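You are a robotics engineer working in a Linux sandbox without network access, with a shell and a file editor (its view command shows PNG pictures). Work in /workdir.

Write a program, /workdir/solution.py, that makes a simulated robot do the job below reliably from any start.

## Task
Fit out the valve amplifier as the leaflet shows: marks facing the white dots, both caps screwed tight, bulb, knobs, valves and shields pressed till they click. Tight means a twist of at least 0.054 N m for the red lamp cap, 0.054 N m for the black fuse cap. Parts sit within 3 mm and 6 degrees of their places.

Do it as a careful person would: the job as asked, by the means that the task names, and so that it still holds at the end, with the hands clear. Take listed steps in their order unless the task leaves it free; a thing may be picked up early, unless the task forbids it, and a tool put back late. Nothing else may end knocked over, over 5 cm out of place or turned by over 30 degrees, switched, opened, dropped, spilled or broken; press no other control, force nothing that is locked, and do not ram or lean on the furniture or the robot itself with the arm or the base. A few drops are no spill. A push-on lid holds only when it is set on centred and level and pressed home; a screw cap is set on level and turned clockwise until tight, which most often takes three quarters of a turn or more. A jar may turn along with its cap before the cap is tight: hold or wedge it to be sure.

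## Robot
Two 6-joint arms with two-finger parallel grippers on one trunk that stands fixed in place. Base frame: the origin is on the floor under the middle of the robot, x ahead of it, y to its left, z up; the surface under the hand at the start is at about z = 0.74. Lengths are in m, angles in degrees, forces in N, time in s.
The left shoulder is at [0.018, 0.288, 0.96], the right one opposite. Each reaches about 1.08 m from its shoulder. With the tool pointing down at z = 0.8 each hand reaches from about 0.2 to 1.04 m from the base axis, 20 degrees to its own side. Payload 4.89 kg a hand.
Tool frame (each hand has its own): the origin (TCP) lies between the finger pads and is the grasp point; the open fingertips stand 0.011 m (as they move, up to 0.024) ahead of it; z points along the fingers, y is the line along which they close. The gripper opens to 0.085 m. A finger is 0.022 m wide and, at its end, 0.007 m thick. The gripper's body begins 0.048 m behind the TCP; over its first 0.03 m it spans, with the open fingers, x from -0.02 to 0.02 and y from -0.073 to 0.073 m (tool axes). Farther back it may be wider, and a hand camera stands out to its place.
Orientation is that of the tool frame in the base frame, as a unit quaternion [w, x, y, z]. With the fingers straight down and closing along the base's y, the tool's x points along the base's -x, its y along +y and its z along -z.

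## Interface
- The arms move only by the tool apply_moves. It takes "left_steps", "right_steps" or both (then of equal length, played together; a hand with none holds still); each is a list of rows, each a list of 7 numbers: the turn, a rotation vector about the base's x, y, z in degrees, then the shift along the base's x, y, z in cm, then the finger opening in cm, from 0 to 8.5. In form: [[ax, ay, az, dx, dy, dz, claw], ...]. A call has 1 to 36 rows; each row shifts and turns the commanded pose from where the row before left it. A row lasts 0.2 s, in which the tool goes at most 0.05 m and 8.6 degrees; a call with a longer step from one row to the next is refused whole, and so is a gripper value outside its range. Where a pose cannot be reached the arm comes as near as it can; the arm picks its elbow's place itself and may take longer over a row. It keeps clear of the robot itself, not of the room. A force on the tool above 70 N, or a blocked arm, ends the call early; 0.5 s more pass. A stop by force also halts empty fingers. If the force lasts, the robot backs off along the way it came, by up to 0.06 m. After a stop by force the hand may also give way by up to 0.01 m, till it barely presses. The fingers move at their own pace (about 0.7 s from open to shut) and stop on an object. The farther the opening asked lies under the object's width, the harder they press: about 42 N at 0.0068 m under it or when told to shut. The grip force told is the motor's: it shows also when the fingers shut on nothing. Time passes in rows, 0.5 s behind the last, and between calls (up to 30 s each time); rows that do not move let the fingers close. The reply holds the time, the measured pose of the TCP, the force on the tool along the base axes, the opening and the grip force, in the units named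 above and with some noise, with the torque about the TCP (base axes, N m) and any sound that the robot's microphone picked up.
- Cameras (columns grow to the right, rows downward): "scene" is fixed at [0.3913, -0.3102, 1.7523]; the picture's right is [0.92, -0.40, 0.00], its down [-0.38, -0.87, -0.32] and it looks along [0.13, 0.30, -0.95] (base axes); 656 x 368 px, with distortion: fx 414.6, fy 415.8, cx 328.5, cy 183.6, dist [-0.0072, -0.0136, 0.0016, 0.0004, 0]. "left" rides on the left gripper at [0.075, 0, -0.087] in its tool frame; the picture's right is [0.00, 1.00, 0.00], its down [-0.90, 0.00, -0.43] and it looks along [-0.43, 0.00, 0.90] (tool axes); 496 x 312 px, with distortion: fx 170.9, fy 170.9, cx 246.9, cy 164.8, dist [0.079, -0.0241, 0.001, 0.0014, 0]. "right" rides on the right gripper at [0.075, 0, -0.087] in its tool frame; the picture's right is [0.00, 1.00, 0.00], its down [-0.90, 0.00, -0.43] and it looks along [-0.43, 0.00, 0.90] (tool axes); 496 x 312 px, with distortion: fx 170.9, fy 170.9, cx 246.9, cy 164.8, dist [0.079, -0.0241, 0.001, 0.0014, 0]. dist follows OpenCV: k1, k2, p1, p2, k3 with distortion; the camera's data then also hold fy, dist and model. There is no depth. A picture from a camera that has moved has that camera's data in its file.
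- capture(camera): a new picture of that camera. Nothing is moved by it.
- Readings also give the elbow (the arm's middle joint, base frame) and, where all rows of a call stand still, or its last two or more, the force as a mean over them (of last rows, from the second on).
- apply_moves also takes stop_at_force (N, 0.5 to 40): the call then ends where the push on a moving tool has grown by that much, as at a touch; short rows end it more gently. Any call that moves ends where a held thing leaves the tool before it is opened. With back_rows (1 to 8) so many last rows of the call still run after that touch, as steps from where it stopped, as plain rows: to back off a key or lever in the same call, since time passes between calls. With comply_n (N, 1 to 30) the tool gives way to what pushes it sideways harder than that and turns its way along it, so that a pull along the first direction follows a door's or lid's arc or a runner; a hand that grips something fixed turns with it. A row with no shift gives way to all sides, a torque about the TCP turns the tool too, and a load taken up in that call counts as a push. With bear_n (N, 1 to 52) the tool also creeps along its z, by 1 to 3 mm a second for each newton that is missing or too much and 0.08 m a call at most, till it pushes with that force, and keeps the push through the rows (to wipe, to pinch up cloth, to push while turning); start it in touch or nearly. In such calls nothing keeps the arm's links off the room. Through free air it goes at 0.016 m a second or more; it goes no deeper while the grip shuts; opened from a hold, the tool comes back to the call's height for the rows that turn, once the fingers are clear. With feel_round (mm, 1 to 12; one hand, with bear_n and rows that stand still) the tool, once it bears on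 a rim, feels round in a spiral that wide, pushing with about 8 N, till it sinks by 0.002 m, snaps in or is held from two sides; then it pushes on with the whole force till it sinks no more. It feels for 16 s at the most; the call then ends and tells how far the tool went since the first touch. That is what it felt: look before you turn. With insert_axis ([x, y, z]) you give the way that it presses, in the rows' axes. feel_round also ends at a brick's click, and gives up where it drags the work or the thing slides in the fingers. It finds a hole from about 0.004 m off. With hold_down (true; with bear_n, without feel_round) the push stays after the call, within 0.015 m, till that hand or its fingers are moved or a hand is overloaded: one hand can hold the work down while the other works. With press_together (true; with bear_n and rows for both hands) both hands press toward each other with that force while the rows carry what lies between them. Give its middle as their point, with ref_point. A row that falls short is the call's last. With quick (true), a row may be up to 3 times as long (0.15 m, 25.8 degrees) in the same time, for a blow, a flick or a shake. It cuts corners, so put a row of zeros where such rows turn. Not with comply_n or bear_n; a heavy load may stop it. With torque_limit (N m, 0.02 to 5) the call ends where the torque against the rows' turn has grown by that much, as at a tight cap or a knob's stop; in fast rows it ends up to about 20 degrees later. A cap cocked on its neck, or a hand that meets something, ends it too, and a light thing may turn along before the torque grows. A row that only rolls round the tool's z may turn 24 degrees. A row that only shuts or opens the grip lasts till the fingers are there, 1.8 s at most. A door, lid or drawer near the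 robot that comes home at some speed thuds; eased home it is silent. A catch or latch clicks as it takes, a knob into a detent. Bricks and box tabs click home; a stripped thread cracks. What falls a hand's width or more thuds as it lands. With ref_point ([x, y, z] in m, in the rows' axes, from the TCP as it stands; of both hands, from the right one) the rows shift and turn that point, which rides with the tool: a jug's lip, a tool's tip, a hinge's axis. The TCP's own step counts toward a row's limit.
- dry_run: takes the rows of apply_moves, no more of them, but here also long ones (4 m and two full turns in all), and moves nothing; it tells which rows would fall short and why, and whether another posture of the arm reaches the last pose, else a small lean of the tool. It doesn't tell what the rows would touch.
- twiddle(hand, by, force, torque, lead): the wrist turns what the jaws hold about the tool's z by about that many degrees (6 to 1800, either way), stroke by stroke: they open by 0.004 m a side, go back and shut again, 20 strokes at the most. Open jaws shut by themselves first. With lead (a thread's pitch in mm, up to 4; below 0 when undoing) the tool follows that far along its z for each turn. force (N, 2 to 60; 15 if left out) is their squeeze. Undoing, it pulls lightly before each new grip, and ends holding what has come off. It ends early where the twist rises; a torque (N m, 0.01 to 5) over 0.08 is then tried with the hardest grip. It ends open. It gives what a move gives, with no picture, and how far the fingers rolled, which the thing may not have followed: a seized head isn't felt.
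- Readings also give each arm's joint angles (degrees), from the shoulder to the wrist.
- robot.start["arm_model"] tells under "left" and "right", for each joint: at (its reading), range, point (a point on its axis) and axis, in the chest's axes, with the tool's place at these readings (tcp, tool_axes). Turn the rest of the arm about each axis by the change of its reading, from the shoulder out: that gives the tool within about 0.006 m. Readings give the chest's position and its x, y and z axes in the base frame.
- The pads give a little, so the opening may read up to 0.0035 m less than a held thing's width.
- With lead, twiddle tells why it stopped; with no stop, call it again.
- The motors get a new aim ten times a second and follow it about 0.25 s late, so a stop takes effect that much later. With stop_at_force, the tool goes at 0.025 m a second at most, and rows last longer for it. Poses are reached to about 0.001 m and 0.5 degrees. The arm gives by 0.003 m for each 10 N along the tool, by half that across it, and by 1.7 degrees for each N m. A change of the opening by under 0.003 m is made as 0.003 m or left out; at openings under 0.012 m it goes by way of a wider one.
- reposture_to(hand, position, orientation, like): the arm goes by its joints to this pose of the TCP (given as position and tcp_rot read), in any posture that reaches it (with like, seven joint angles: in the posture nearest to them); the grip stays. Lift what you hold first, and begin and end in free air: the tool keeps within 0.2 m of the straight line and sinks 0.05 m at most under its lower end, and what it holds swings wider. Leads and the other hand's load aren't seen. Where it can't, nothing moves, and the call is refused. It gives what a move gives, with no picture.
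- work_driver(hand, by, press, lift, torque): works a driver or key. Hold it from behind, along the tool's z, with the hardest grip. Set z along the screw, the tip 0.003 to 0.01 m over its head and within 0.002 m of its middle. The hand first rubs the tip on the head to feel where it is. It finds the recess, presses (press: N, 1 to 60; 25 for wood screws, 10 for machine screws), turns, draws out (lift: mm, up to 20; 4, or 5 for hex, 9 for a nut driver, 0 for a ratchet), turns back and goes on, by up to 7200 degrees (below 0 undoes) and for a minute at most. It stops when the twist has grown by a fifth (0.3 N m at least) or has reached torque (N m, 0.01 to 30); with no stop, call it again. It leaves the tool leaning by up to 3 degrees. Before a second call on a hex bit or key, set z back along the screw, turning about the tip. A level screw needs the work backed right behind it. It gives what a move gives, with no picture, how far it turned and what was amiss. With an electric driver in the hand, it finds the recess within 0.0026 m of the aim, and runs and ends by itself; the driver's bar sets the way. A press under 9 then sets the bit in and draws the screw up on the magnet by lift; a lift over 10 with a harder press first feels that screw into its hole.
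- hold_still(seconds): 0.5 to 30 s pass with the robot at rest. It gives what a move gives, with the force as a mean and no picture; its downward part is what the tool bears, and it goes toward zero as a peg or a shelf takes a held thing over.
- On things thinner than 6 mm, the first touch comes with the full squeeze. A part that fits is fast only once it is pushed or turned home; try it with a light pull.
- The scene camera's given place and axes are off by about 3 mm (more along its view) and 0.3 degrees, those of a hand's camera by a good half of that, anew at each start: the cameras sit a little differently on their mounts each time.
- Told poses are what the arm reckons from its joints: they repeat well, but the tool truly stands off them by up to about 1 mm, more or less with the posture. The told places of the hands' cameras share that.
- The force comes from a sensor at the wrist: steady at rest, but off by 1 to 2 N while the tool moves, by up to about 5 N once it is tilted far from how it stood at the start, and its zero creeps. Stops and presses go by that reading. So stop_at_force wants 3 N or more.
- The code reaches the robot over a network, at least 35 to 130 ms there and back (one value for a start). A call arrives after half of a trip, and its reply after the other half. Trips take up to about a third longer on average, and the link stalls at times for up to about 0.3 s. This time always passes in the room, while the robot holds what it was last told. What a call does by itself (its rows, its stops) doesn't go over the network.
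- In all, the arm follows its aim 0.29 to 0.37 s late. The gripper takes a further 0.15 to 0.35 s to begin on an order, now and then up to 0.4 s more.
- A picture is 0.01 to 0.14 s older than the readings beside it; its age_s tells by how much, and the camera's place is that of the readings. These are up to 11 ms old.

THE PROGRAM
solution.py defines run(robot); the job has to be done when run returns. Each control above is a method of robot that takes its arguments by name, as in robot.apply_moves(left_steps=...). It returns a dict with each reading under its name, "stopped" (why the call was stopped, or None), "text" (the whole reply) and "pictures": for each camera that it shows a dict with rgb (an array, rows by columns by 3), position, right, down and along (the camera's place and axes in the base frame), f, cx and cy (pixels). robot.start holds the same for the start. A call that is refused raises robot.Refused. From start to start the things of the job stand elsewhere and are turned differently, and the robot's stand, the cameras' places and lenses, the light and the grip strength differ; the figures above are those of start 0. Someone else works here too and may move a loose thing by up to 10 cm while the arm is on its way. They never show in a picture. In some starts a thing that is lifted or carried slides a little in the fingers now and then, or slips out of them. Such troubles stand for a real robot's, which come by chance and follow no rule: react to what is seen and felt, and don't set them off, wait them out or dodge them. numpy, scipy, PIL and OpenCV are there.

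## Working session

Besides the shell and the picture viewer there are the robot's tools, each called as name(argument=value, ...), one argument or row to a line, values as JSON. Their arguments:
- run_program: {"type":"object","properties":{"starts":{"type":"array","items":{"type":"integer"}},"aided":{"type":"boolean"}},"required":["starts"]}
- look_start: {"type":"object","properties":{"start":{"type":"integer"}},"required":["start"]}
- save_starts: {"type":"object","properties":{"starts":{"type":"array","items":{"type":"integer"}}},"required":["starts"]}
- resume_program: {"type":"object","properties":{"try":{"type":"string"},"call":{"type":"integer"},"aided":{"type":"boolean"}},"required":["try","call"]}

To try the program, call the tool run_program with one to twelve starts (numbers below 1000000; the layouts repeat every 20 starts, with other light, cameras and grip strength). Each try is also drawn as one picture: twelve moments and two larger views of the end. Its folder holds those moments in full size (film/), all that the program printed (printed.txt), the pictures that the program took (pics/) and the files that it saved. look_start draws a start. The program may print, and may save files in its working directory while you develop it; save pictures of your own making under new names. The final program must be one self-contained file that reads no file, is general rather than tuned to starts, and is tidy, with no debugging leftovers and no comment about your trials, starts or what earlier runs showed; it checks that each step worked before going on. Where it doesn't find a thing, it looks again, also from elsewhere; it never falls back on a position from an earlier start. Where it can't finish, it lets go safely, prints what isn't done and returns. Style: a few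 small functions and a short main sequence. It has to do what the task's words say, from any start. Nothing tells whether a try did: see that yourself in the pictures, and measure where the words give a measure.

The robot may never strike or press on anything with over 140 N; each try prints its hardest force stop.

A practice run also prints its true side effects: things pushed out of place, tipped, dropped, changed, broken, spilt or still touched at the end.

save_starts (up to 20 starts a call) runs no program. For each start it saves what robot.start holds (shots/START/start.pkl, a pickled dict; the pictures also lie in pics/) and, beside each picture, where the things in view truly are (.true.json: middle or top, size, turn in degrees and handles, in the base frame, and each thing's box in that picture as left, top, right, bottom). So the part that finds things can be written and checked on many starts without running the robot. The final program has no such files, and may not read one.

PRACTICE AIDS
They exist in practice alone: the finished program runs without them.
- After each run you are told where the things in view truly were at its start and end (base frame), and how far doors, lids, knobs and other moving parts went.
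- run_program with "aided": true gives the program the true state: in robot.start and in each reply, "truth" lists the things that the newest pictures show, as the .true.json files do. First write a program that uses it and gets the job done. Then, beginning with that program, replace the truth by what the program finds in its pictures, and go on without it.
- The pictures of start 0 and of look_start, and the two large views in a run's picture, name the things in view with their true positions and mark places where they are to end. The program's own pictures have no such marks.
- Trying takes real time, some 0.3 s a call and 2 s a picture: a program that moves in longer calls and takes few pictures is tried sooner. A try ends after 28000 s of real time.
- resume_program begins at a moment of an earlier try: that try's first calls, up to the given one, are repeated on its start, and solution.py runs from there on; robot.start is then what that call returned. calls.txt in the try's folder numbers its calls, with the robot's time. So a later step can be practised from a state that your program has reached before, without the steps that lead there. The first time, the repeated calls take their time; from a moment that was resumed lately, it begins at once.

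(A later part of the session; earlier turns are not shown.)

View /workdir/runs/015_start4/film.png

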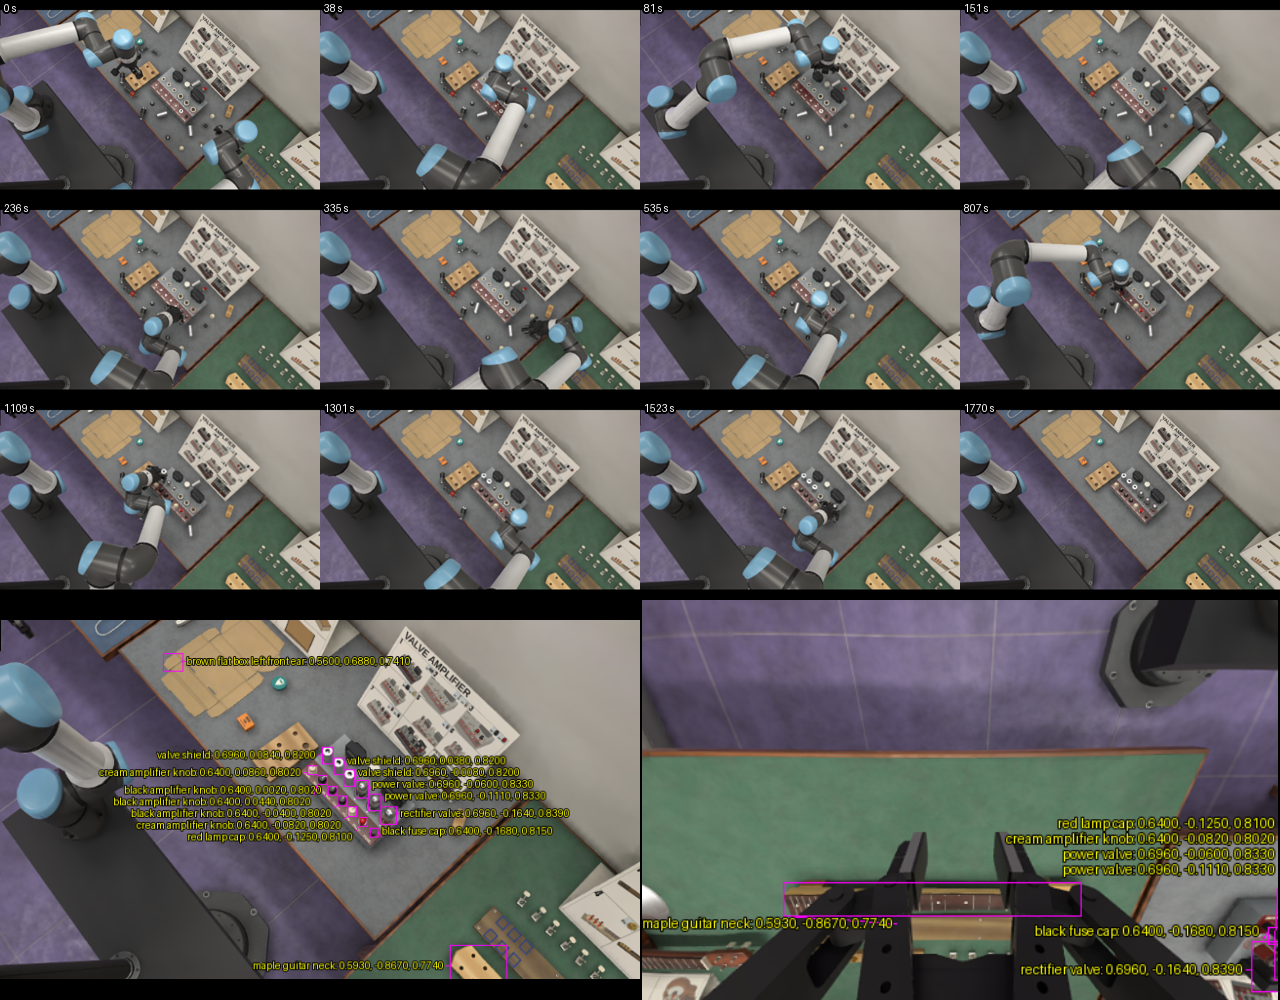

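```bash
cd /workdir && grep -v '^  #' runs/015_start2/log.txt | grep -v '^DONE' | cut -c1-230
```

```text
CAL left [ 0.5955 -0.0403 -0.0254] [ 2. -1. -2.] [-0.18  0.08  0.09]
CAL right [ 0.5971 -0.0407  0.0465] [ 1.4 -0.1  0.3] [-0.24 -0.07  0.06]
INSPECT 1 fuse [ 0.498 -0.224] h0 fit0.65 wood -> fuse [ 0.499 -0.223] h0 fit0.95 wood err[ 1.1 -0.3] yaw-95.0
INSPECT 2 small valve [0.51  0.219] h0 fit0.65 wood -> 
INSPECT 3 small valve [0.57  0.219] h0 fit0.65 wood -> 
INSPECT 4 small valve [0.63  0.219] h0 fit0.65 wood -> 
INSPECT 5 small valve [ 0.569 -0.212] h111 fit0.54 -> 
INSPECT 6 small valve [0.369 0.021] h205 fit0.65 -> 
INSPECT 7 power valve [0.51  0.169] h0 fit0.65 wood -> 
INSPECT 8 small valve [0.538 0.127] h185 fit0.68 -> small valve [0.539 0.125] h-175 fit0.72 err[0.2 1. ] yaw-174.0
SURVEY 18 weak: ['small valve [0.539 0.125] h5 fit0.72']
FIT 0 fuse call 69 t 197.6
INSPECT 9 fuse [ 0.499 -0.223] h0 fit0.95 wood -> fuse [ 0.499 -0.223] h0 fit0.95 wood err[ 1.1 -0.5] yaw-95.0
PICK right fuse [ 0.499 -0.223] h0 fit0.95 wood yaw22 tilt0 open21.2
HELD fuse 6.4 [-0.1  0.  44.7]
SET fuse r in12.0 touch[ 0.1  0.5 17. ]T(0,0,17,0) bear5[ 0.1  0.7 15.5]T(0,0,16,0) feel5[ 0.4  0.8 -0.9]T(0,0,-0,1)
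TIPS fuse touch -1.1 
FIT 1 bulb call 99 t 275.2
INSPECT 10 bulb [ 0.399 -0.349] h31 fit0.94 -> bulb [ 0.399 -0.348] h31 fit0.92 err[ 1.1 -0.5] yaw-69.0
PICK right bulb [ 0.399 -0.348] h31 fit0.92 yaw31 tilt45 open25.0
HELD bulb 10.4 [ 4.8 -0.  34.3]
SET bulb r in7.0 touch[-0.5  0.3  9.3]T(0,0,8,2) bear6[-0.2  0.5  1.6]T(0,0,1,2)
TIPS bulb touch 0.5 
TIPS bulb bear15 -1.1 *
FIT 2 fuse cap call 130 t 329.5
INSPECT 11 fuse cap [ 0.42  -0.298] h359 fit0.83 -> fuse cap [ 0.419 -0.297] h-1 fit0.89
PICK right fuse cap [ 0.419 -0.297] h-1 fit0.89 yaw-1 tilt45 open33.0
HELD fuse cap 19.6 [ 8.5  0.  32. ]
SET fuse cap r in7.0 touch[-0.7  1.   4.2]
TIPS fuse cap touch -0.7 
FIT 3 lamp cap call 164 t 479.7
INSPECT 12 lamp cap [ 0.468 -0.307] h279 fit0.93 -> lamp cap [ 0.467 -0.306] h-77 fit0.94
PICK right lamp cap [ 0.467 -0.306] h-77 fit0.94 yaw-77 tilt45 open36.0
HELD lamp cap 19.2 [14.6  0.  34.1]
SET lamp cap r in5.2 touch[-0.9  0.3 19.1] bear5[-0.6  0.6 14.5] feel5[-1.4  1.1  4.5]
TIPS lamp cap touch -0.1 
FIT 4 cream knob call 196 t 636.2
INSPECT 13 cream knob [ 0.733 -0.157] h351 fit0.94 -> cream knob [ 0.733 -0.157] h126 fit0.91 err[ 1.8 -1. ] yaw35.0 markerr 1
PICK right cream knob [ 0.733 -0.157] h126 fit0.91 yaw13 tilt8 open33.3
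HELD cream knob 18.4 [-0.9 -0.  31.2]
SET cream knob r in6.3 touch[-1.1 -0.   9.9]T(0,0,10,1) bear10[-1.1 -0.1  1.5]T(0,0,1,0)
MARK 14 -0.5 0.0
FIT 5 cream knob call 220 t 681.2
INSPECT 15 cream knob [ 0.455 -0.096] h351 fit0.87 -> cream knob [ 0.456 -0.096] h-108 fit0.92 err[ 1.3 -1.2] yaw162.0 markerr 0
PICK right cream knob [ 0.456 -0.096] h-108 fit0.92 yaw5 tilt0 open33.3
HELD cream knob 18.4 [ 0.   0.  30.4]
SET cream knob r in6.3 touch[ 0.1 -0.7 12. ]T(2,-2,12,0) bear10[ 0.1 -0.7 12. ]T(2,-2,12,0) feel10[-1.3  1.8  0. ]*T(0,0,0,0)
MARK 16 -2.2 0.0
MARK 17 0.4 2.0
FIT 6 black knob call 241 t 727.6
INSPECT 18 black knob [ 0.546 -0.316] h351 fit0.91 -> black knob [ 0.545 -0.316] h-75 fit0.92 err[ 1.4 -0.5] yaw-165.0 markerr -0
PICK right black knob [ 0.545 -0.316] h-75 fit0.92 yaw-8 tilt0 open33.3
HELD black knob 18.4 [ 0.4  0.  30.4]
SET black knob r in6.3 touch[ 0.3 -0.1 11.7]T(1,-2,12,1) bear10[ 0.3  0.1 11.7]T(1,-2,12,1) feel10[-0.5  2.8  1.2]T(0,-0,1,2)
MARK 19 -5.7 0.0
MARK 20 -4.2 6.0
MARK 21 1.1 10.0
FIT 7 black knob call 271 t 778.4
INSPECT 22 black knob [ 0.46  -0.004] h351 fit0.84 -> black knob [ 0.464 -0.006] h-130 fit0.88 err[ 0.5 -1.5] yaw141.0 markerr -1
PICK right black knob [ 0.464 -0.006] h-130 fit0.88 yaw-17 tilt0 open33.3
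HELD black knob 18.4 [ 0.  -0.  30.5]
SET black knob r in6.3 touch[ 0.5  0.6 11.8]T(2,-1,12,1) bear10[ 0.5  0.6 11.8]T(2,-1,12,0) feel10[-1.4  2.1 -0.1]*T(0,-0,0,1)
MARK 23 -4.7 1.0
MARK 24 -0.2 5.0
FIT 8 black knob call 292 t 819.0
INSPECT 25 black knob [ 0.45  -0.152] h351 fit0.64 -> black knob [ 0.45  -0.152] h-117 fit0.90 err[ 1.5 -1.5] yaw153.0 markerr -0
PICK right black knob [ 0.45  -0.152] h-117 fit0.90 yaw-5 tilt0 open33.3
HELD black knob 18.4 [-1.1  0.  30.9]
SET black knob r in6.3 touch[-0.4  0.3 11.7]T(1,-2,12,0) bear10[-0.4  0.3 11.7]T(1,-2,12,0) feel10[-1.3  2.4  1. ]T(0,0,1,2)
MARK 26 -5.9 0.0
MARK 27 -2.3 6.0
MARK 28 0.4 8.0
FIT 9 small valve call 318 t 867.6
INSPECT 29 small valve [0.706 0.194] h281 fit0.79 -> small valve [0.706 0.196] h-81 fit0.84 err[0.7 1.9] yaw-82.0
PICK left small valve [0.706 0.196] h-81 fit0.84 yaw-81 tilt0 open34.8
HELD small valve 20.8 [26.4  0.  14.8]
LAY small valve
INSPECT 30 small valve [ 0.442 -0.04 ] h180 fit0.84 -> small valve [ 0.438 -0.039] h-179 fit0.82 err[-1.8 -0. ] yaw90.0
PICK left small valve [ 0.438 -0.039] h-179 fit0.82 yaw-179 tilt38 open34.8
HELD small valve 20.8 [23.1 -0.  39.1]
SET small valve l in4.3 touch[-0.   3.8  8.9]T(-1,4,6,1) touch[0.8 0.2 6. ]T(-0,0,6,1) bear17[0.8 0.1 3.1]T(-0,0,3,1)
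TIPS small valve touch 4.4 
TIPS small valve bear15 3.1 
TIPS small valve bear22 1.3 
TIPS small valve bear30 0.2 *
FIT 10 small valve call 364 t 978.4
INSPECT 31 small valve [0.585 0.266] h157 fit0.77 -> small valve [0.585 0.266] h-25 fit0.78 err[-1.8 -0.5] yaw-25.0
PICK left small valve [0.585 0.266] h-25 fit0.78 yaw155 tilt25 open25.8
HELD small valve 20.8 [-11.3  -0.   16.7]
LAY small valve
INSPECT 32 small valve [ 0.442 -0.04 ] h135 fit0.78 -> small valve [ 0.442 -0.037] h135 fit0.84 err[-0.8  0.7] yaw45.0
INSPECT 33 small valve [ 0.442 -0.037] h135 fit0.84 -> small valve [ 0.444 -0.038] h137 fit0.85 err[1.3 0.2] yaw45.0
PICK right small valve [ 0.444 -0.038] h137 fit0.85 yaw137 tilt45 open34.8
HELD small valve 20.4 [20.1  0.  41.9]
SET small valve r in4.3 touch[-0.3  4.7  5.9]*T(1,4,6,1) touch[0.  0.1 7.1]T(1,0,7,1) bear17[-0.3  1.   2.6]T(-0,0,3,1)
TIPS small valve touch 4.1 
TIPS small valve bear15 3.0 
TIPS small valve bear22 2.4 
TIPS small valve bear30 1.8 
SAYS small valve: the small valve did not click call 410
TIPS small valve touch 3.7 
TIPS small valve bear15 3.3 
TIPS small valve bear22 2.5 
TIPS small valve bear30 1.8 
SAYS small valve: the small valve did not click call 422
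TIPS small valve free -6.6 
SAYS small valve: the small valve is not in its seat call 430
INSPECT 34 small valve [0.539 0.125] h5 fit0.72 -> small valve [0.538 0.124] h-177 fit0.73 err[-1. -0.] yaw-174.0
PICK left small valve [0.538 0.124] h-177 fit0.73 yaw-267 tilt7 open58.0
HELD small valve 52.8 [  1.1 -26.5  12.9]
LAY small valve
INSPECT 35 small valve [ 0.442 -0.04 ] h180 fit0.73 -> small valve [ 0.44  -0.041] h-177 fit0.81 err[-2.4 -0.1] yaw-88.0
PICK left small valve [ 0.44  -0.041] h-177 fit0.81 yaw-177 tilt38 open34.8
HELD small valve 20.4 [23.1 -0.  38.2]
SET small valve l in4.3 touch[-0.   3.4  9.4]*T(-1,3,6,0) touch[1.2 0.4 7.2]T(-0,0,7,0) bear17[1.1 0.6 2.8]T(-0,0,3,1)
TIPS small valve touch 4.8 
TIPS small valve bear15 3.1 
TIPS small valve bear22 1.1 
TIPS small valve bear30 0.3 *
FIT 11 small valve call 481 t 1231.3
INSPECT 36 small valve [ 0.57  -0.212] h101 fit0.57 -> 
INSPECT 37 small valve [0.63 0.22] h0 fit0.65 wood -> 
INSPECT 38 small valve [0.57 0.22] h0 fit0.65 wood -> 
INSPECT 39 small valve [0.51 0.22] h0 fit0.65 wood -> 
INSPECT 40 small valve [ 0.381 -0.108] h101 fit0.68 -> small valve [ 0.38  -0.111] h95 fit0.68
SURVEY 7 weak: ['small valve [ 0.38  -0.111] h95 fit0.68']
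PICK right small valve [ 0.38  -0.111] h95 fit0.68 yaw95 tilt45 open34.8
SAYS small valve: the small valve is not in the fingers call 529
LAY small valve
INSPECT 41 small valve [ 0.442 -0.04 ] h135 fit0.68 -> small valve [ 0.441 -0.037] h47 fit0.67
PICK right small valve [ 0.441 -0.037] h47 fit0.67 yaw137 tilt0 open67.0
SAYS small valve: the small valve is not in the fingers call 548
INSPECT 42 small valve [0.63 0.22] h0 fit0.65 wood -> 
INSPECT 43 small valve [0.57 0.22] h0 fit0.65 wood -> 
INSPECT 44 small valve [0.51 0.22] h0 fit0.65 wood -> 
INSPECT 45 small valve [ 0.444 -0.044] h231 fit0.65 -> small valve [ 0.441 -0.037] h47 fit0.68
SURVEY 7 weak: ['small valve [ 0.441 -0.037] h47 fit0.68']
PICK right small valve [ 0.441 -0.037] h47 fit0.68 yaw137 tilt0 open67.0
SAYS small valve: the small valve is not in the fingers call 597
INSPECT 46 small valve [0.63 0.22] h0 fit0.65 wood -> 
INSPECT 47 small valve [0.57 0.22] h0 fit0.65 wood -> 
INSPECT 48 small valve [0.51 0.22] h0 fit0.65 wood -> 
INSPECT 49 small valve [ 0.447 -0.042] h47 fit0.65 -> small valve [ 0.441 -0.037] h47 fit0.69
SURVEY 7 weak: ['small valve [ 0.441 -0.037] h47 fit0.69']
PICK right small valve [ 0.441 -0.037] h47 fit0.69 yaw137 tilt0 open67.0
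SAYS small valve: the small valve is not in the fingers call 643
INSPECT 50 small valve [0.63 0.22] h0 fit0.65 wood -> 
INSPECT 51 small valve [0.57 0.22] h0 fit0.65 wood -> 
INSPECT 52 small valve [0.51 0.22] h0 fit0.65 wood -> 
INSPECT 53 small valve [ 0.444 -0.045] h227 fit0.66 -> small valve [ 0.441 -0.036] h47 fit0.68
SURVEY 7 weak: ['small valve [ 0.441 -0.036] h47 fit0.68']
PICK right small valve [ 0.441 -0.036] h47 fit0.68 yaw137 tilt0 open67.0
SAYS small valve: the small valve is not in the fingers call 684
FAILED small valve
FIT 12 shield call 684 t 1756.0
INSPECT 54 shield [ 0.413 -0.23 ] h85 fit0.83 -> shield [ 0.413 -0.229] h85 fit0.90 err[1.7 0.2] yaw8.0
PICK right shield [ 0.413 -0.229] h85 fit0.90 yaw85 tilt45 open42.6
HELD shield 29.2 [28.4 -0.  43.3]
SET shield r in4.5 touch[-0.5  0.6  6.1]T(1,0,6,0) bear6[-0.8  0.5  3.3]T(-0,0,3,1)
TIPS shield touch 0.5 
TIPS shield bear15 0.2 
TIPS shield bear22 -0.8 *
FIT 13 shield call 714 t 1820.8
INSPECT 55 shield [ 0.628 -0.245] h9 fit0.91 -> shield [ 0.625 -0.244] h11 fit0.85 err[0.4 0.2] yaw-65.0
PICK right shield [ 0.625 -0.244] h11 fit0.85 yaw191 tilt7 open42.6
HELD shield 28.4 [-28.3   0.   12.1]
LAY shield
INSPECT 56 shield [ 0.426 -0.134] h180 fit0.85 -> shield [ 0.432 -0.137] h-179 fit0.89 err[ 4.7 -0.2] yaw-90.0
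INSPECT 57 shield [ 0.432 -0.137] h-179 fit0.89 -> shield [ 0.43  -0.138] h179 fit0.88 err[ 2.8 -0.5] yaw-90.0
PICK left shield [ 0.43  -0.138] h179 fit0.88 yaw179 tilt45 open42.6
HELD shield 28.4 [28.4 -0.  44.2]
SET shield l in4.5 free[ 0.6  0.3 -0.8]T(-0,0,1,0)
TIPS shield touch 1.0 
TIPS shield bear15 0.6 
TIPS shield bear22 -0.6 *
FIT 14 shield call 752 t 1930.2
INSPECT 58 shield [ 0.703 -0.254] h107 fit0.89 -> shield [ 0.699 -0.253] h107 fit0.89 err[-2.3  1. ] yaw-148.0
PICK right shield [ 0.699 -0.253] h107 fit0.89 yaw107 tilt0 open42.6
HELD shield 28.8 [28.9 -0.  10.7]
LAY shield
INSPECT 59 shield [ 0.426 -0.134] h180 fit0.89 -> shield [ 0.432 -0.136] h-179 fit0.89 err[ 2.6 -0.1] yaw-90.0
INSPECT 60 shield [ 0.432 -0.136] h-179 fit0.89 -> shield [ 0.429 -0.137] h-179 fit0.89 err[ 0.1 -0.7] yaw-90.0
PICK left shield [ 0.429 -0.137] h-179 fit0.89 yaw-179 tilt45 open42.6
HELD shield 29.2 [27.8 -0.  43.9]
SET shield l in4.5 touch[ 0.  -0.4  9.2]T(-1,0,8,180) bear6[-0.1 -0.4  9.2]T(-2,0,8,180) feel6[ 1.7 -2.3  8.8]T(-0,-3,8,180) feel6[3.5 2.4 8.9]T(2,2,8,180)
SAYS shield: the shield does not go in call 790
LAY shield
INSPECT 61 shield [ 0.426 -0.134] h180 fit0.89 -> shield [ 0.427 -0.131] h179 fit0.90 err[0.1 0.1] yaw90.0
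PICK left shield [ 0.427 -0.131] h179 fit0.90 yaw179 tilt45 open42.6
HELD shield 28.4 [28.3 -0.  43.4]
SET shield l in4.5 touch[0.5 0.1 8.5]T(-1,0,8,180) bear6[0.4 0.1 8.6]T(-1,0,8,180) feel6[ 1.  -2.7  8.4]T(-0,-3,8,180) feel6[-0.4  1.9  8.2]T(-2,2,8,180)
SAYS shield: the shield does not go in call 810
LAY shield
INSPECT 62 shield [ 0.426 -0.134] h180 fit0.90 -> shield [ 0.426 -0.134] h179 fit0.90 err[ 0.4 -0.5] yaw90.0
PICK left shield [ 0.426 -0.134] h179 fit0.90 yaw179 tilt45 open42.6
HELD shield 28.4 [28.3 -0.  43.5]
SET shield l in4.5 touch[ 0.6 -0.1  8.2]T(-0,0,8,180) bear6[ 0.4 -0.1  8.2]T(-0,0,8,180) feel6[ 2.1 -2.5  8.1]T(1,-3,8,180) feel6[4.2 2.4 8.1]T(4,2,8,180)
SAYS shield: the shield does not go in call 832
LAY shield
INSPECT 63 shield [ 0.426 -0.134] h180 fit0.90 -> shield [ 0.425 -0.135] h-179 fit0.90 err[-0.1 -0.4] yaw90.0
PICK left shield [ 0.425 -0.135] h-179 fit0.90 yaw-179 tilt45 open42.6
HELD shield 28.4 [28.3  0.  43.7]
SET shield l in4.5 touch[-0.2 -0.5  9. ]T(-2,-1,8,180) bear6[-0.1 -0.3  8.9]T(-2,0,8,180) feel6[ 0.8 -2.4  8.8]T(-1,-3,8,180) feel6[2.2 2.2 8.6]T(1,2,8,180)
SAYS shield: the shield does not go in call 858
LAY shield
INSPECT 64 shield [ 0.426 -0.134] h180 fit0.90 -> shield [ 0.427 -0.133] h179 fit0.90 err[-0.2  0.1] yaw90.0
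PICK left shield [ 0.427 -0.133] h179 fit0.90 yaw179 tilt45 open42.6
HELD shield 28.0 [28.5 -0.  43.6]
SET shield l in4.5 touch[0.1 0.3 7.8]T(-0,0,8,180) bear6[0.2 0.3 7.7]T(-1,0,8,180) feel6[ 0.9 -2.3  7.6]T(-0,-2,8,180) feel6[2.5 2.7 7.3]T(2,2,8,180)
SAYS shield: the shield does not go in call 882
FAILED shield
SAYS Not done: small valve, shield, rectifier, power valve, power valve call 884
```

```bash
cd /workdir && grep -v '^  #' runs/015_start3/log.txt | grep -v '^DONE' | cut -c1-230
```

```text
CAL left [ 0.6465 -0.0395 -0.0145] [ 0.3  0.3 -2.3] [-0.19 -0.08  0.02]
CAL right [ 0.6449 -0.0386  0.0191] [-1.1 -0.1  0.5] [-0.23 -0.29 -0.02]
INSPECT 1 fuse [ 0.605 -0.228] h0 fit0.65 wood -> fuse [ 0.605 -0.228] h0 fit0.95 wood err[-1.3  1.3] yaw-109.0
INSPECT 2 small valve [0.56 0.22] h0 fit0.65 wood -> 
INSPECT 3 small valve [0.62 0.22] h0 fit0.65 wood -> 
INSPECT 4 small valve [0.68 0.22] h0 fit0.65 wood -> small valve [0.683 0.222] h0 fit0.95 wood err[1.1 1.3] yaw-90.0
SURVEY 18 weak: []
FIT 0 fuse call 59 t 154.9
INSPECT 5 fuse [ 0.605 -0.228] h0 fit0.95 wood -> fuse [ 0.604 -0.228] h0 fit0.95 wood err[-1.7  1.3] yaw-109.0
PICK right fuse [ 0.604 -0.228] h0 fit0.95 wood yaw22 tilt0 open21.2
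HELD fuse 6.1 [ 0.2  0.  44.6]
SET fuse r in12.0 touch[ 0.7  0.  18.1]T(0,1,18,0) bear5[ 0.8 -0.5 17.1]T(0,1,18,0) feel5[ 0.5 -0.6 -0.5]T(0,0,-0,1)
TIPS fuse touch -0.8 
FIT 1 bulb call 82 t 209.3
INSPECT 6 bulb [ 0.78  -0.178] h97 fit0.92 -> bulb [ 0.78  -0.178] h95 fit0.93 err[-0.5  1.5] yaw-5.0
PICK right bulb [ 0.78  -0.178] h95 fit0.93 yaw5 tilt14 open41.0
HELD bulb 26.8 [ -0.  -13.5  23.8]
LAY bulb
INSPECT 7 bulb [0.484 0.018] h180 fit0.93 -> bulb [0.484 0.021] h179 fit0.93 err[-1.1  1.5] yaw80.0
PICK right bulb [0.484 0.021] h179 fit0.93 yaw179 tilt38 open25.0
HELD bulb 10.4 [ 6.6  0.  33.7]
SET bulb r in7.0 touch[ 0.  -0.  12.4]T(-1,2,10,4) bear6[-0.  -0.1 12.4]T(-1,2,10,4) feel6[ 1.5 -1.4  2.8]T(1,0,1,4)
TIPS bulb touch 0.4 
TIPS bulb bear15 -1.1 *
FIT 2 fuse cap call 123 t 292.1
INSPECT 8 fuse cap [ 0.849 -0.354] h7 fit0.90 -> 
INSPECT 9 fuse cap [ 0.63  -0.207] h163 fit0.71 -> 
INSPECT 10 fuse cap [ 0.615 -0.202] h163 fit0.56 -> 
INSPECT 11 small valve [0.56 0.22] h0 fit0.65 wood -> 
INSPECT 12 small valve [0.62 0.22] h0 fit0.65 wood -> 
INSPECT 13 small valve [0.68 0.22] h0 fit0.65 wood -> small valve [0.683 0.222] h0 fit0.95 wood err[1.  1.3] yaw-90.0
SURVEY 16 weak: []
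INSPECT 14 fuse cap [ 0.849 -0.354] h7 fit0.90 -> 
INSPECT 15 fuse cap [0.751 0.203] h167 fit0.73 -> 
INSPECT 16 small valve [0.561 0.221] h0 fit0.65 wood -> 
INSPECT 17 small valve [0.621 0.221] h0 fit0.65 wood -> 
INSPECT 18 small valve [0.681 0.221] h0 fit0.65 wood -> small valve [0.683 0.222] h0 fit0.95 wood err[1.  1.1] yaw-90.0
SURVEY 16 weak: []
INSPECT 19 fuse cap [0.751 0.203] h165 fit0.73 -> fuse cap [0.753 0.203] h167 fit0.59
PICK left fuse cap [0.753 0.203] h167 fit0.59 yaw257 tilt0 open37.0
SAYS fuse cap: the fuse cap is not in the fingers call 220
LAY fuse cap
INSPECT 20 fuse cap [0.488 0.014] h180 fit0.59 -> fuse cap [0.486 0.013] h179 fit0.67
PICK left fuse cap [0.486 0.013] h179 fit0.67 yaw179 tilt38 open33.0
SAYS fuse cap: the fingers met something on their way to the fuse cap call 231
INSPECT 21 shield [0.938 0.37 ] h1 fit0.65 -> 
INSPECT 22 small valve [0.56 0.22] h0 fit0.65 wood -> 
INSPECT 23 small valve [0.62 0.22] h0 fit0.65 wood -> 
INSPECT 24 small valve [0.68 0.22] h0 fit0.65 wood -> small valve [0.683 0.222] h0 fit0.95 wood err[1.1 1.1] yaw-90.0
INSPECT 25 shield [0.869 0.388] h91 fit0.66 -> 
INSPECT 26 shield [0.89  0.383] h359 fit0.67 -> shield [0.888 0.39 ] h165 fit0.64
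SURVEY 16 weak: ['shield [0.888 0.39 ] h165 fit0.64']
INSPECT 27 fuse cap [ 0.849 -0.354] h7 fit0.91 -> 
SAYS fuse cap: a place cannot be looked at call 272
SAYS fuse cap: a place cannot be looked at call 272
SAYS fuse cap: a place cannot be looked at call 272
FAILED fuse cap
FIT 3 lamp cap call 272 t 710.7
INSPECT 28 lamp cap [ 0.732 -0.27 ] h227 fit0.95 -> lamp cap [ 0.732 -0.269] h-137 fit0.96 err[-1.1  1.7] yaw-50.0
PICK right lamp cap [ 0.732 -0.269] h-137 fit0.96 yaw-137 tilt45 open36.0
HELD lamp cap 19.6 [14.1 -0.  34.1]
SET lamp cap r in5.2 touch[-0.1  0.2  6.3]T(-1,2,7,3) bear5[-0.2  0.1  6.3]T(-1,2,7,2) feel5[ 0.9 -0.9  3.1]T(0,0,4,0)
TIPS lamp cap touch 3.1 
SAYS lamp cap: the lamp cap stands 3 mm too high call 309
TIPS lamp cap touch 3.1 
SAYS lamp cap: the lamp cap stands 3 mm too high call 323
TIPS lamp cap touch -0.2 
FIT 4 cream knob call 348 t 950.8
INSPECT 29 cream knob [0.522 0.087] h351 fit0.90 -> cream knob [0.522 0.087] h5 fit0.89 err[-1.   0.1] yaw-84.0 markerr -1
PICK left cream knob [0.522 0.087] h5 fit0.89 yaw-17 tilt0 open33.3
HELD cream knob 18.4 [ 0.1 -0.  30.6]
SET cream knob l in6.3 touch[ 0.1 -0.6 11.1]T(1,0,11,0) bear10[ 0.2 -0.6 11. ]T(1,0,11,0) feel10[ 0.3 -0.6  0.9]T(0,0,1,0)
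MARK 30 -2.5 -2.0
MARK 31 -0.2 0.0
FIT 5 cream knob call 377 t 1015.5
INSPECT 32 cream knob [ 0.558 -0.329] h351 fit0.86 -> cream knob [ 0.558 -0.328] h34 fit0.92 err[-1.3  2.2] yaw-57.0 markerr 1
PICK right cream knob [ 0.558 -0.328] h34 fit0.92 yaw11 tilt0 open33.3
HELD cream knob 18.4 [ 0.7 -0.  30.5]
SET cream knob r in6.3 touch[-0.2 -0.2  9.9]T(0,1,10,0) bear10[ 0.  -0.3  1.1]T(0,0,1,0)
MARK 33 1.1 -1.0
FIT 6 black knob call 401 t 1058.9
INSPECT 34 black knob [0.586 0.292] h351 fit0.91 -> black knob [0.584 0.294] h-152 fit0.91 err[0.5 0.5] yaw119.0 markerr -1
PICK left black knob [0.584 0.294] h-152 fit0.91 yaw-39 tilt0 open33.3
HELD black knob 18.4 [ 0.1  0.  30.5]
SET black knob l in6.3 touch[ 0.  -0.1  9.8]T(0,-0,10,0) bear10[-0.2  0.   1.3]T(0,-0,1,0)
MARK 35 -1.1 0.0
FIT 7 black knob call 423 t 1103.6
INSPECT 36 black knob [0.488 0.14 ] h351 fit0.87 -> black knob [0.485 0.143] h158 fit0.92 err[0.5 0.7] yaw69.0 markerr -1
PICK left black knob [0.485 0.143] h158 fit0.92 yaw1 tilt0 open33.3
HELD black knob 18.4 [-0.2  0.  31. ]
SET black knob l in6.3 touch[-0.1  0.4 10.4]T(1,1,11,0) bear10[-0.5  0.2  3. ]T(0,-0,3,0)
MARK 37 1.4 0.0
FIT 8 black knob call 442 t 1139.7
INSPECT 38 black knob [ 0.546 -0.247] h351 fit0.77 -> black knob [ 0.546 -0.246] h66 fit0.90 err[-1.2  1.5] yaw-24.0 markerr -0
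PICK right black knob [ 0.546 -0.246] h66 fit0.90 yaw-2 tilt0 open33.3
HELD black knob 18.4 [-0.4  0.  30.7]
SET black knob r in6.3 touch[ 0.5 -0.7  1.2]T(0,0,1,1)
MARK 39 -0.6 0.0
FIT 9 small valve call 465 t 1182.4
INSPECT 40 small valve [0.683 0.222] h0 fit0.95 wood -> small valve [0.683 0.222] h0 fit0.95 wood err[1.1 1.4] yaw-90.0
PICK left small valve [0.683 0.222] h0 fit0.95 wood yaw22 tilt0 open36.0
HELD small valve 20.7 [ 0.6 -0.  52.9]
SET small valve l in4.3 touch[0.2 4.6 7.2]*T(-1,5,6,0) touch[0.7 0.2 7. ]T(0,1,7,1) bear17[0.6 0.  2.5]T(0,0,3,1)
TIPS small valve touch 4.2 
TIPS small valve bear15 3.2 
TIPS small valve bear22 0.2 *
FIT 10 small valve call 497 t 1237.0
INSPECT 41 small valve [ 0.446 -0.077] h51 fit0.84 -> small valve [ 0.445 -0.078] h-127 fit0.85 err[0.  2.5] yaw-127.0
PICK right small valve [ 0.445 -0.078] h-127 fit0.85 yaw-127 tilt38 open34.8
HELD small valve 20.7 [22.7 -0.  38. ]
SET small valve r in4.3 touch[-0.4  4.6  5.4]*T(-2,6,6,0) touch[ 0.5 -0.7  6. ]T(-1,1,6,2) bear17[ 0.5 -0.8  3.3]T(-1,1,3,2)
TIPS small valve touch 4.4 
TIPS small valve bear15 2.7 
TIPS small valve bear22 0.6 *
FIT 11 small valve call 531 t 1306.2
INSPECT 42 small valve [0.485 0.271] h175 fit0.84 -> small valve [0.484 0.271] h-7 fit0.85 err[-0.9  1. ] yaw-6.0
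PICK left small valve [0.484 0.271] h-7 fit0.85 yaw-7 tilt45 open34.8
HELD small valve 20.7 [20.9  0.  41.8]
SET small valve l in4.3 touch[-0.3  4.   6.1]*T(0,4,7,1) touch[-0.5  0.4  7.3]T(0,1,7,1) bear17[-0.6  0.3  3.2]T(0,1,4,1)
TIPS small valve touch 4.5 
TIPS small valve bear15 3.2 
TIPS small valve bear22 0.2 *
FIT 12 shield call 562 t 1365.3
INSPECT 43 shield [ 0.656 -0.313] h47 fit0.91 -> shield [ 0.653 -0.314] h49 fit0.88 err[-3.1  1.3] yaw-28.0
PICK right shield [ 0.653 -0.314] h49 fit0.88 yaw49 tilt38 open42.6
HELD shield 28.3 [30.6 -0.  39.7]
SET shield r in4.5 touch[ 0.2 -0.4  5.8]T(-1,1,6,0) bear6[ 0.1 -0.6  4.5]T(-1,1,5,1)
TIPS shield touch 0.8 
TIPS shield bear15 0.1 
TIPS shield bear22 -0.8 *
FIT 13 shield call 592 t 1432.2
INSPECT 44 shield [ 0.795 -0.009] h49 fit0.93 -> shield [ 0.792 -0.01 ] h49 fit0.88 err[-1.7 -1.1] yaw154.0
PICK right shield [ 0.792 -0.01 ] h49 fit0.88 yaw49 tilt7 open42.6
HELD shield 29.3 [44.9 -0.  17. ]
LAY shield
INSPECT 45 shield [ 0.492 -0.126] h180 fit0.88 -> shield [ 0.492 -0.123] h-179 fit0.90 err[0.6 1.2] yaw90.0
PICK right shield [ 0.492 -0.123] h-179 fit0.90 yaw-179 tilt38 open42.6
HELD shield 27.9 [34.  0. 42.]
SET shield r in4.5 touch[-0.  -0.6 53.8]T(-1,1,54,180)
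SAYS shield: the shield is the wrong way round call 622
LAY shield
INSPECT 46 shield [ 0.474 -0.144] h90 fit0.90 -> shield [ 0.472 -0.143] h89 fit0.90 err[-3.   1.2] yaw180.0
PICK right shield [ 0.472 -0.143] h89 fit0.90 yaw89 tilt45 open42.6
HELD shield 28.3 [31.3  0.  46.6]
SET shield r in4.5 touch[ 0.1 -0.5  8. ]T(-1,1,7,0) bear6[-0.  -0.6  7.9]T(-1,1,7,0) feel6[ 0.  -1.   2.4]T(-1,0,1,1)
TIPS shield touch 0.7 
TIPS shield bear15 0.2 
TIPS shield bear22 -0.6 *
FIT 14 shield call 664 t 1579.9
INSPECT 47 shield [0.888 0.39 ] h165 fit0.64 -> 
SURVEY 4 weak: []
INSPECT 48 fuse cap [0.484 0.017] h359 fit0.68 -> fuse cap [0.486 0.013] h-1 fit0.67
SURVEY 4 weak: ['fuse cap [0.486 0.013] h359 fit0.67']
SAYS shield: no shield could be picked up call 727
SURVEY 4 weak: []
INSPECT 49 fuse cap [0.484 0.018] h1 fit0.70 -> fuse cap [0.486 0.013] h-1 fit0.66
SURVEY 4 weak: ['fuse cap [0.486 0.013] h359 fit0.66']
SAYS shield: no shield could be picked up call 787
SURVEY 4 weak: []
INSPECT 50 fuse cap [0.484 0.018] h359 fit0.69 -> fuse cap [0.486 0.013] h-1 fit0.67
SURVEY 4 weak: ['fuse cap [0.486 0.013] h359 fit0.67']
SAYS shield: no shield could be picked up call 847
SURVEY 4 weak: []
INSPECT 51 fuse cap [0.483 0.018] h1 fit0.66 -> fuse cap [0.486 0.013] h-1 fit0.67
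SURVEY 4 weak: ['fuse cap [0.486 0.013] h359 fit0.67']
SAYS shield: no shield could be picked up call 907
SURVEY 4 weak: []
INSPECT 52 fuse cap [0.484 0.018] h359 fit0.69 -> fuse cap [0.486 0.013] h-1 fit0.67
SURVEY 4 weak: ['fuse cap [0.486 0.013] h359 fit0.67']
SAYS shield: no shield could be picked up call 967
FAILED shield
SAYS Not done: fuse cap, shield, rectifier, power valve, power valve call 969
```

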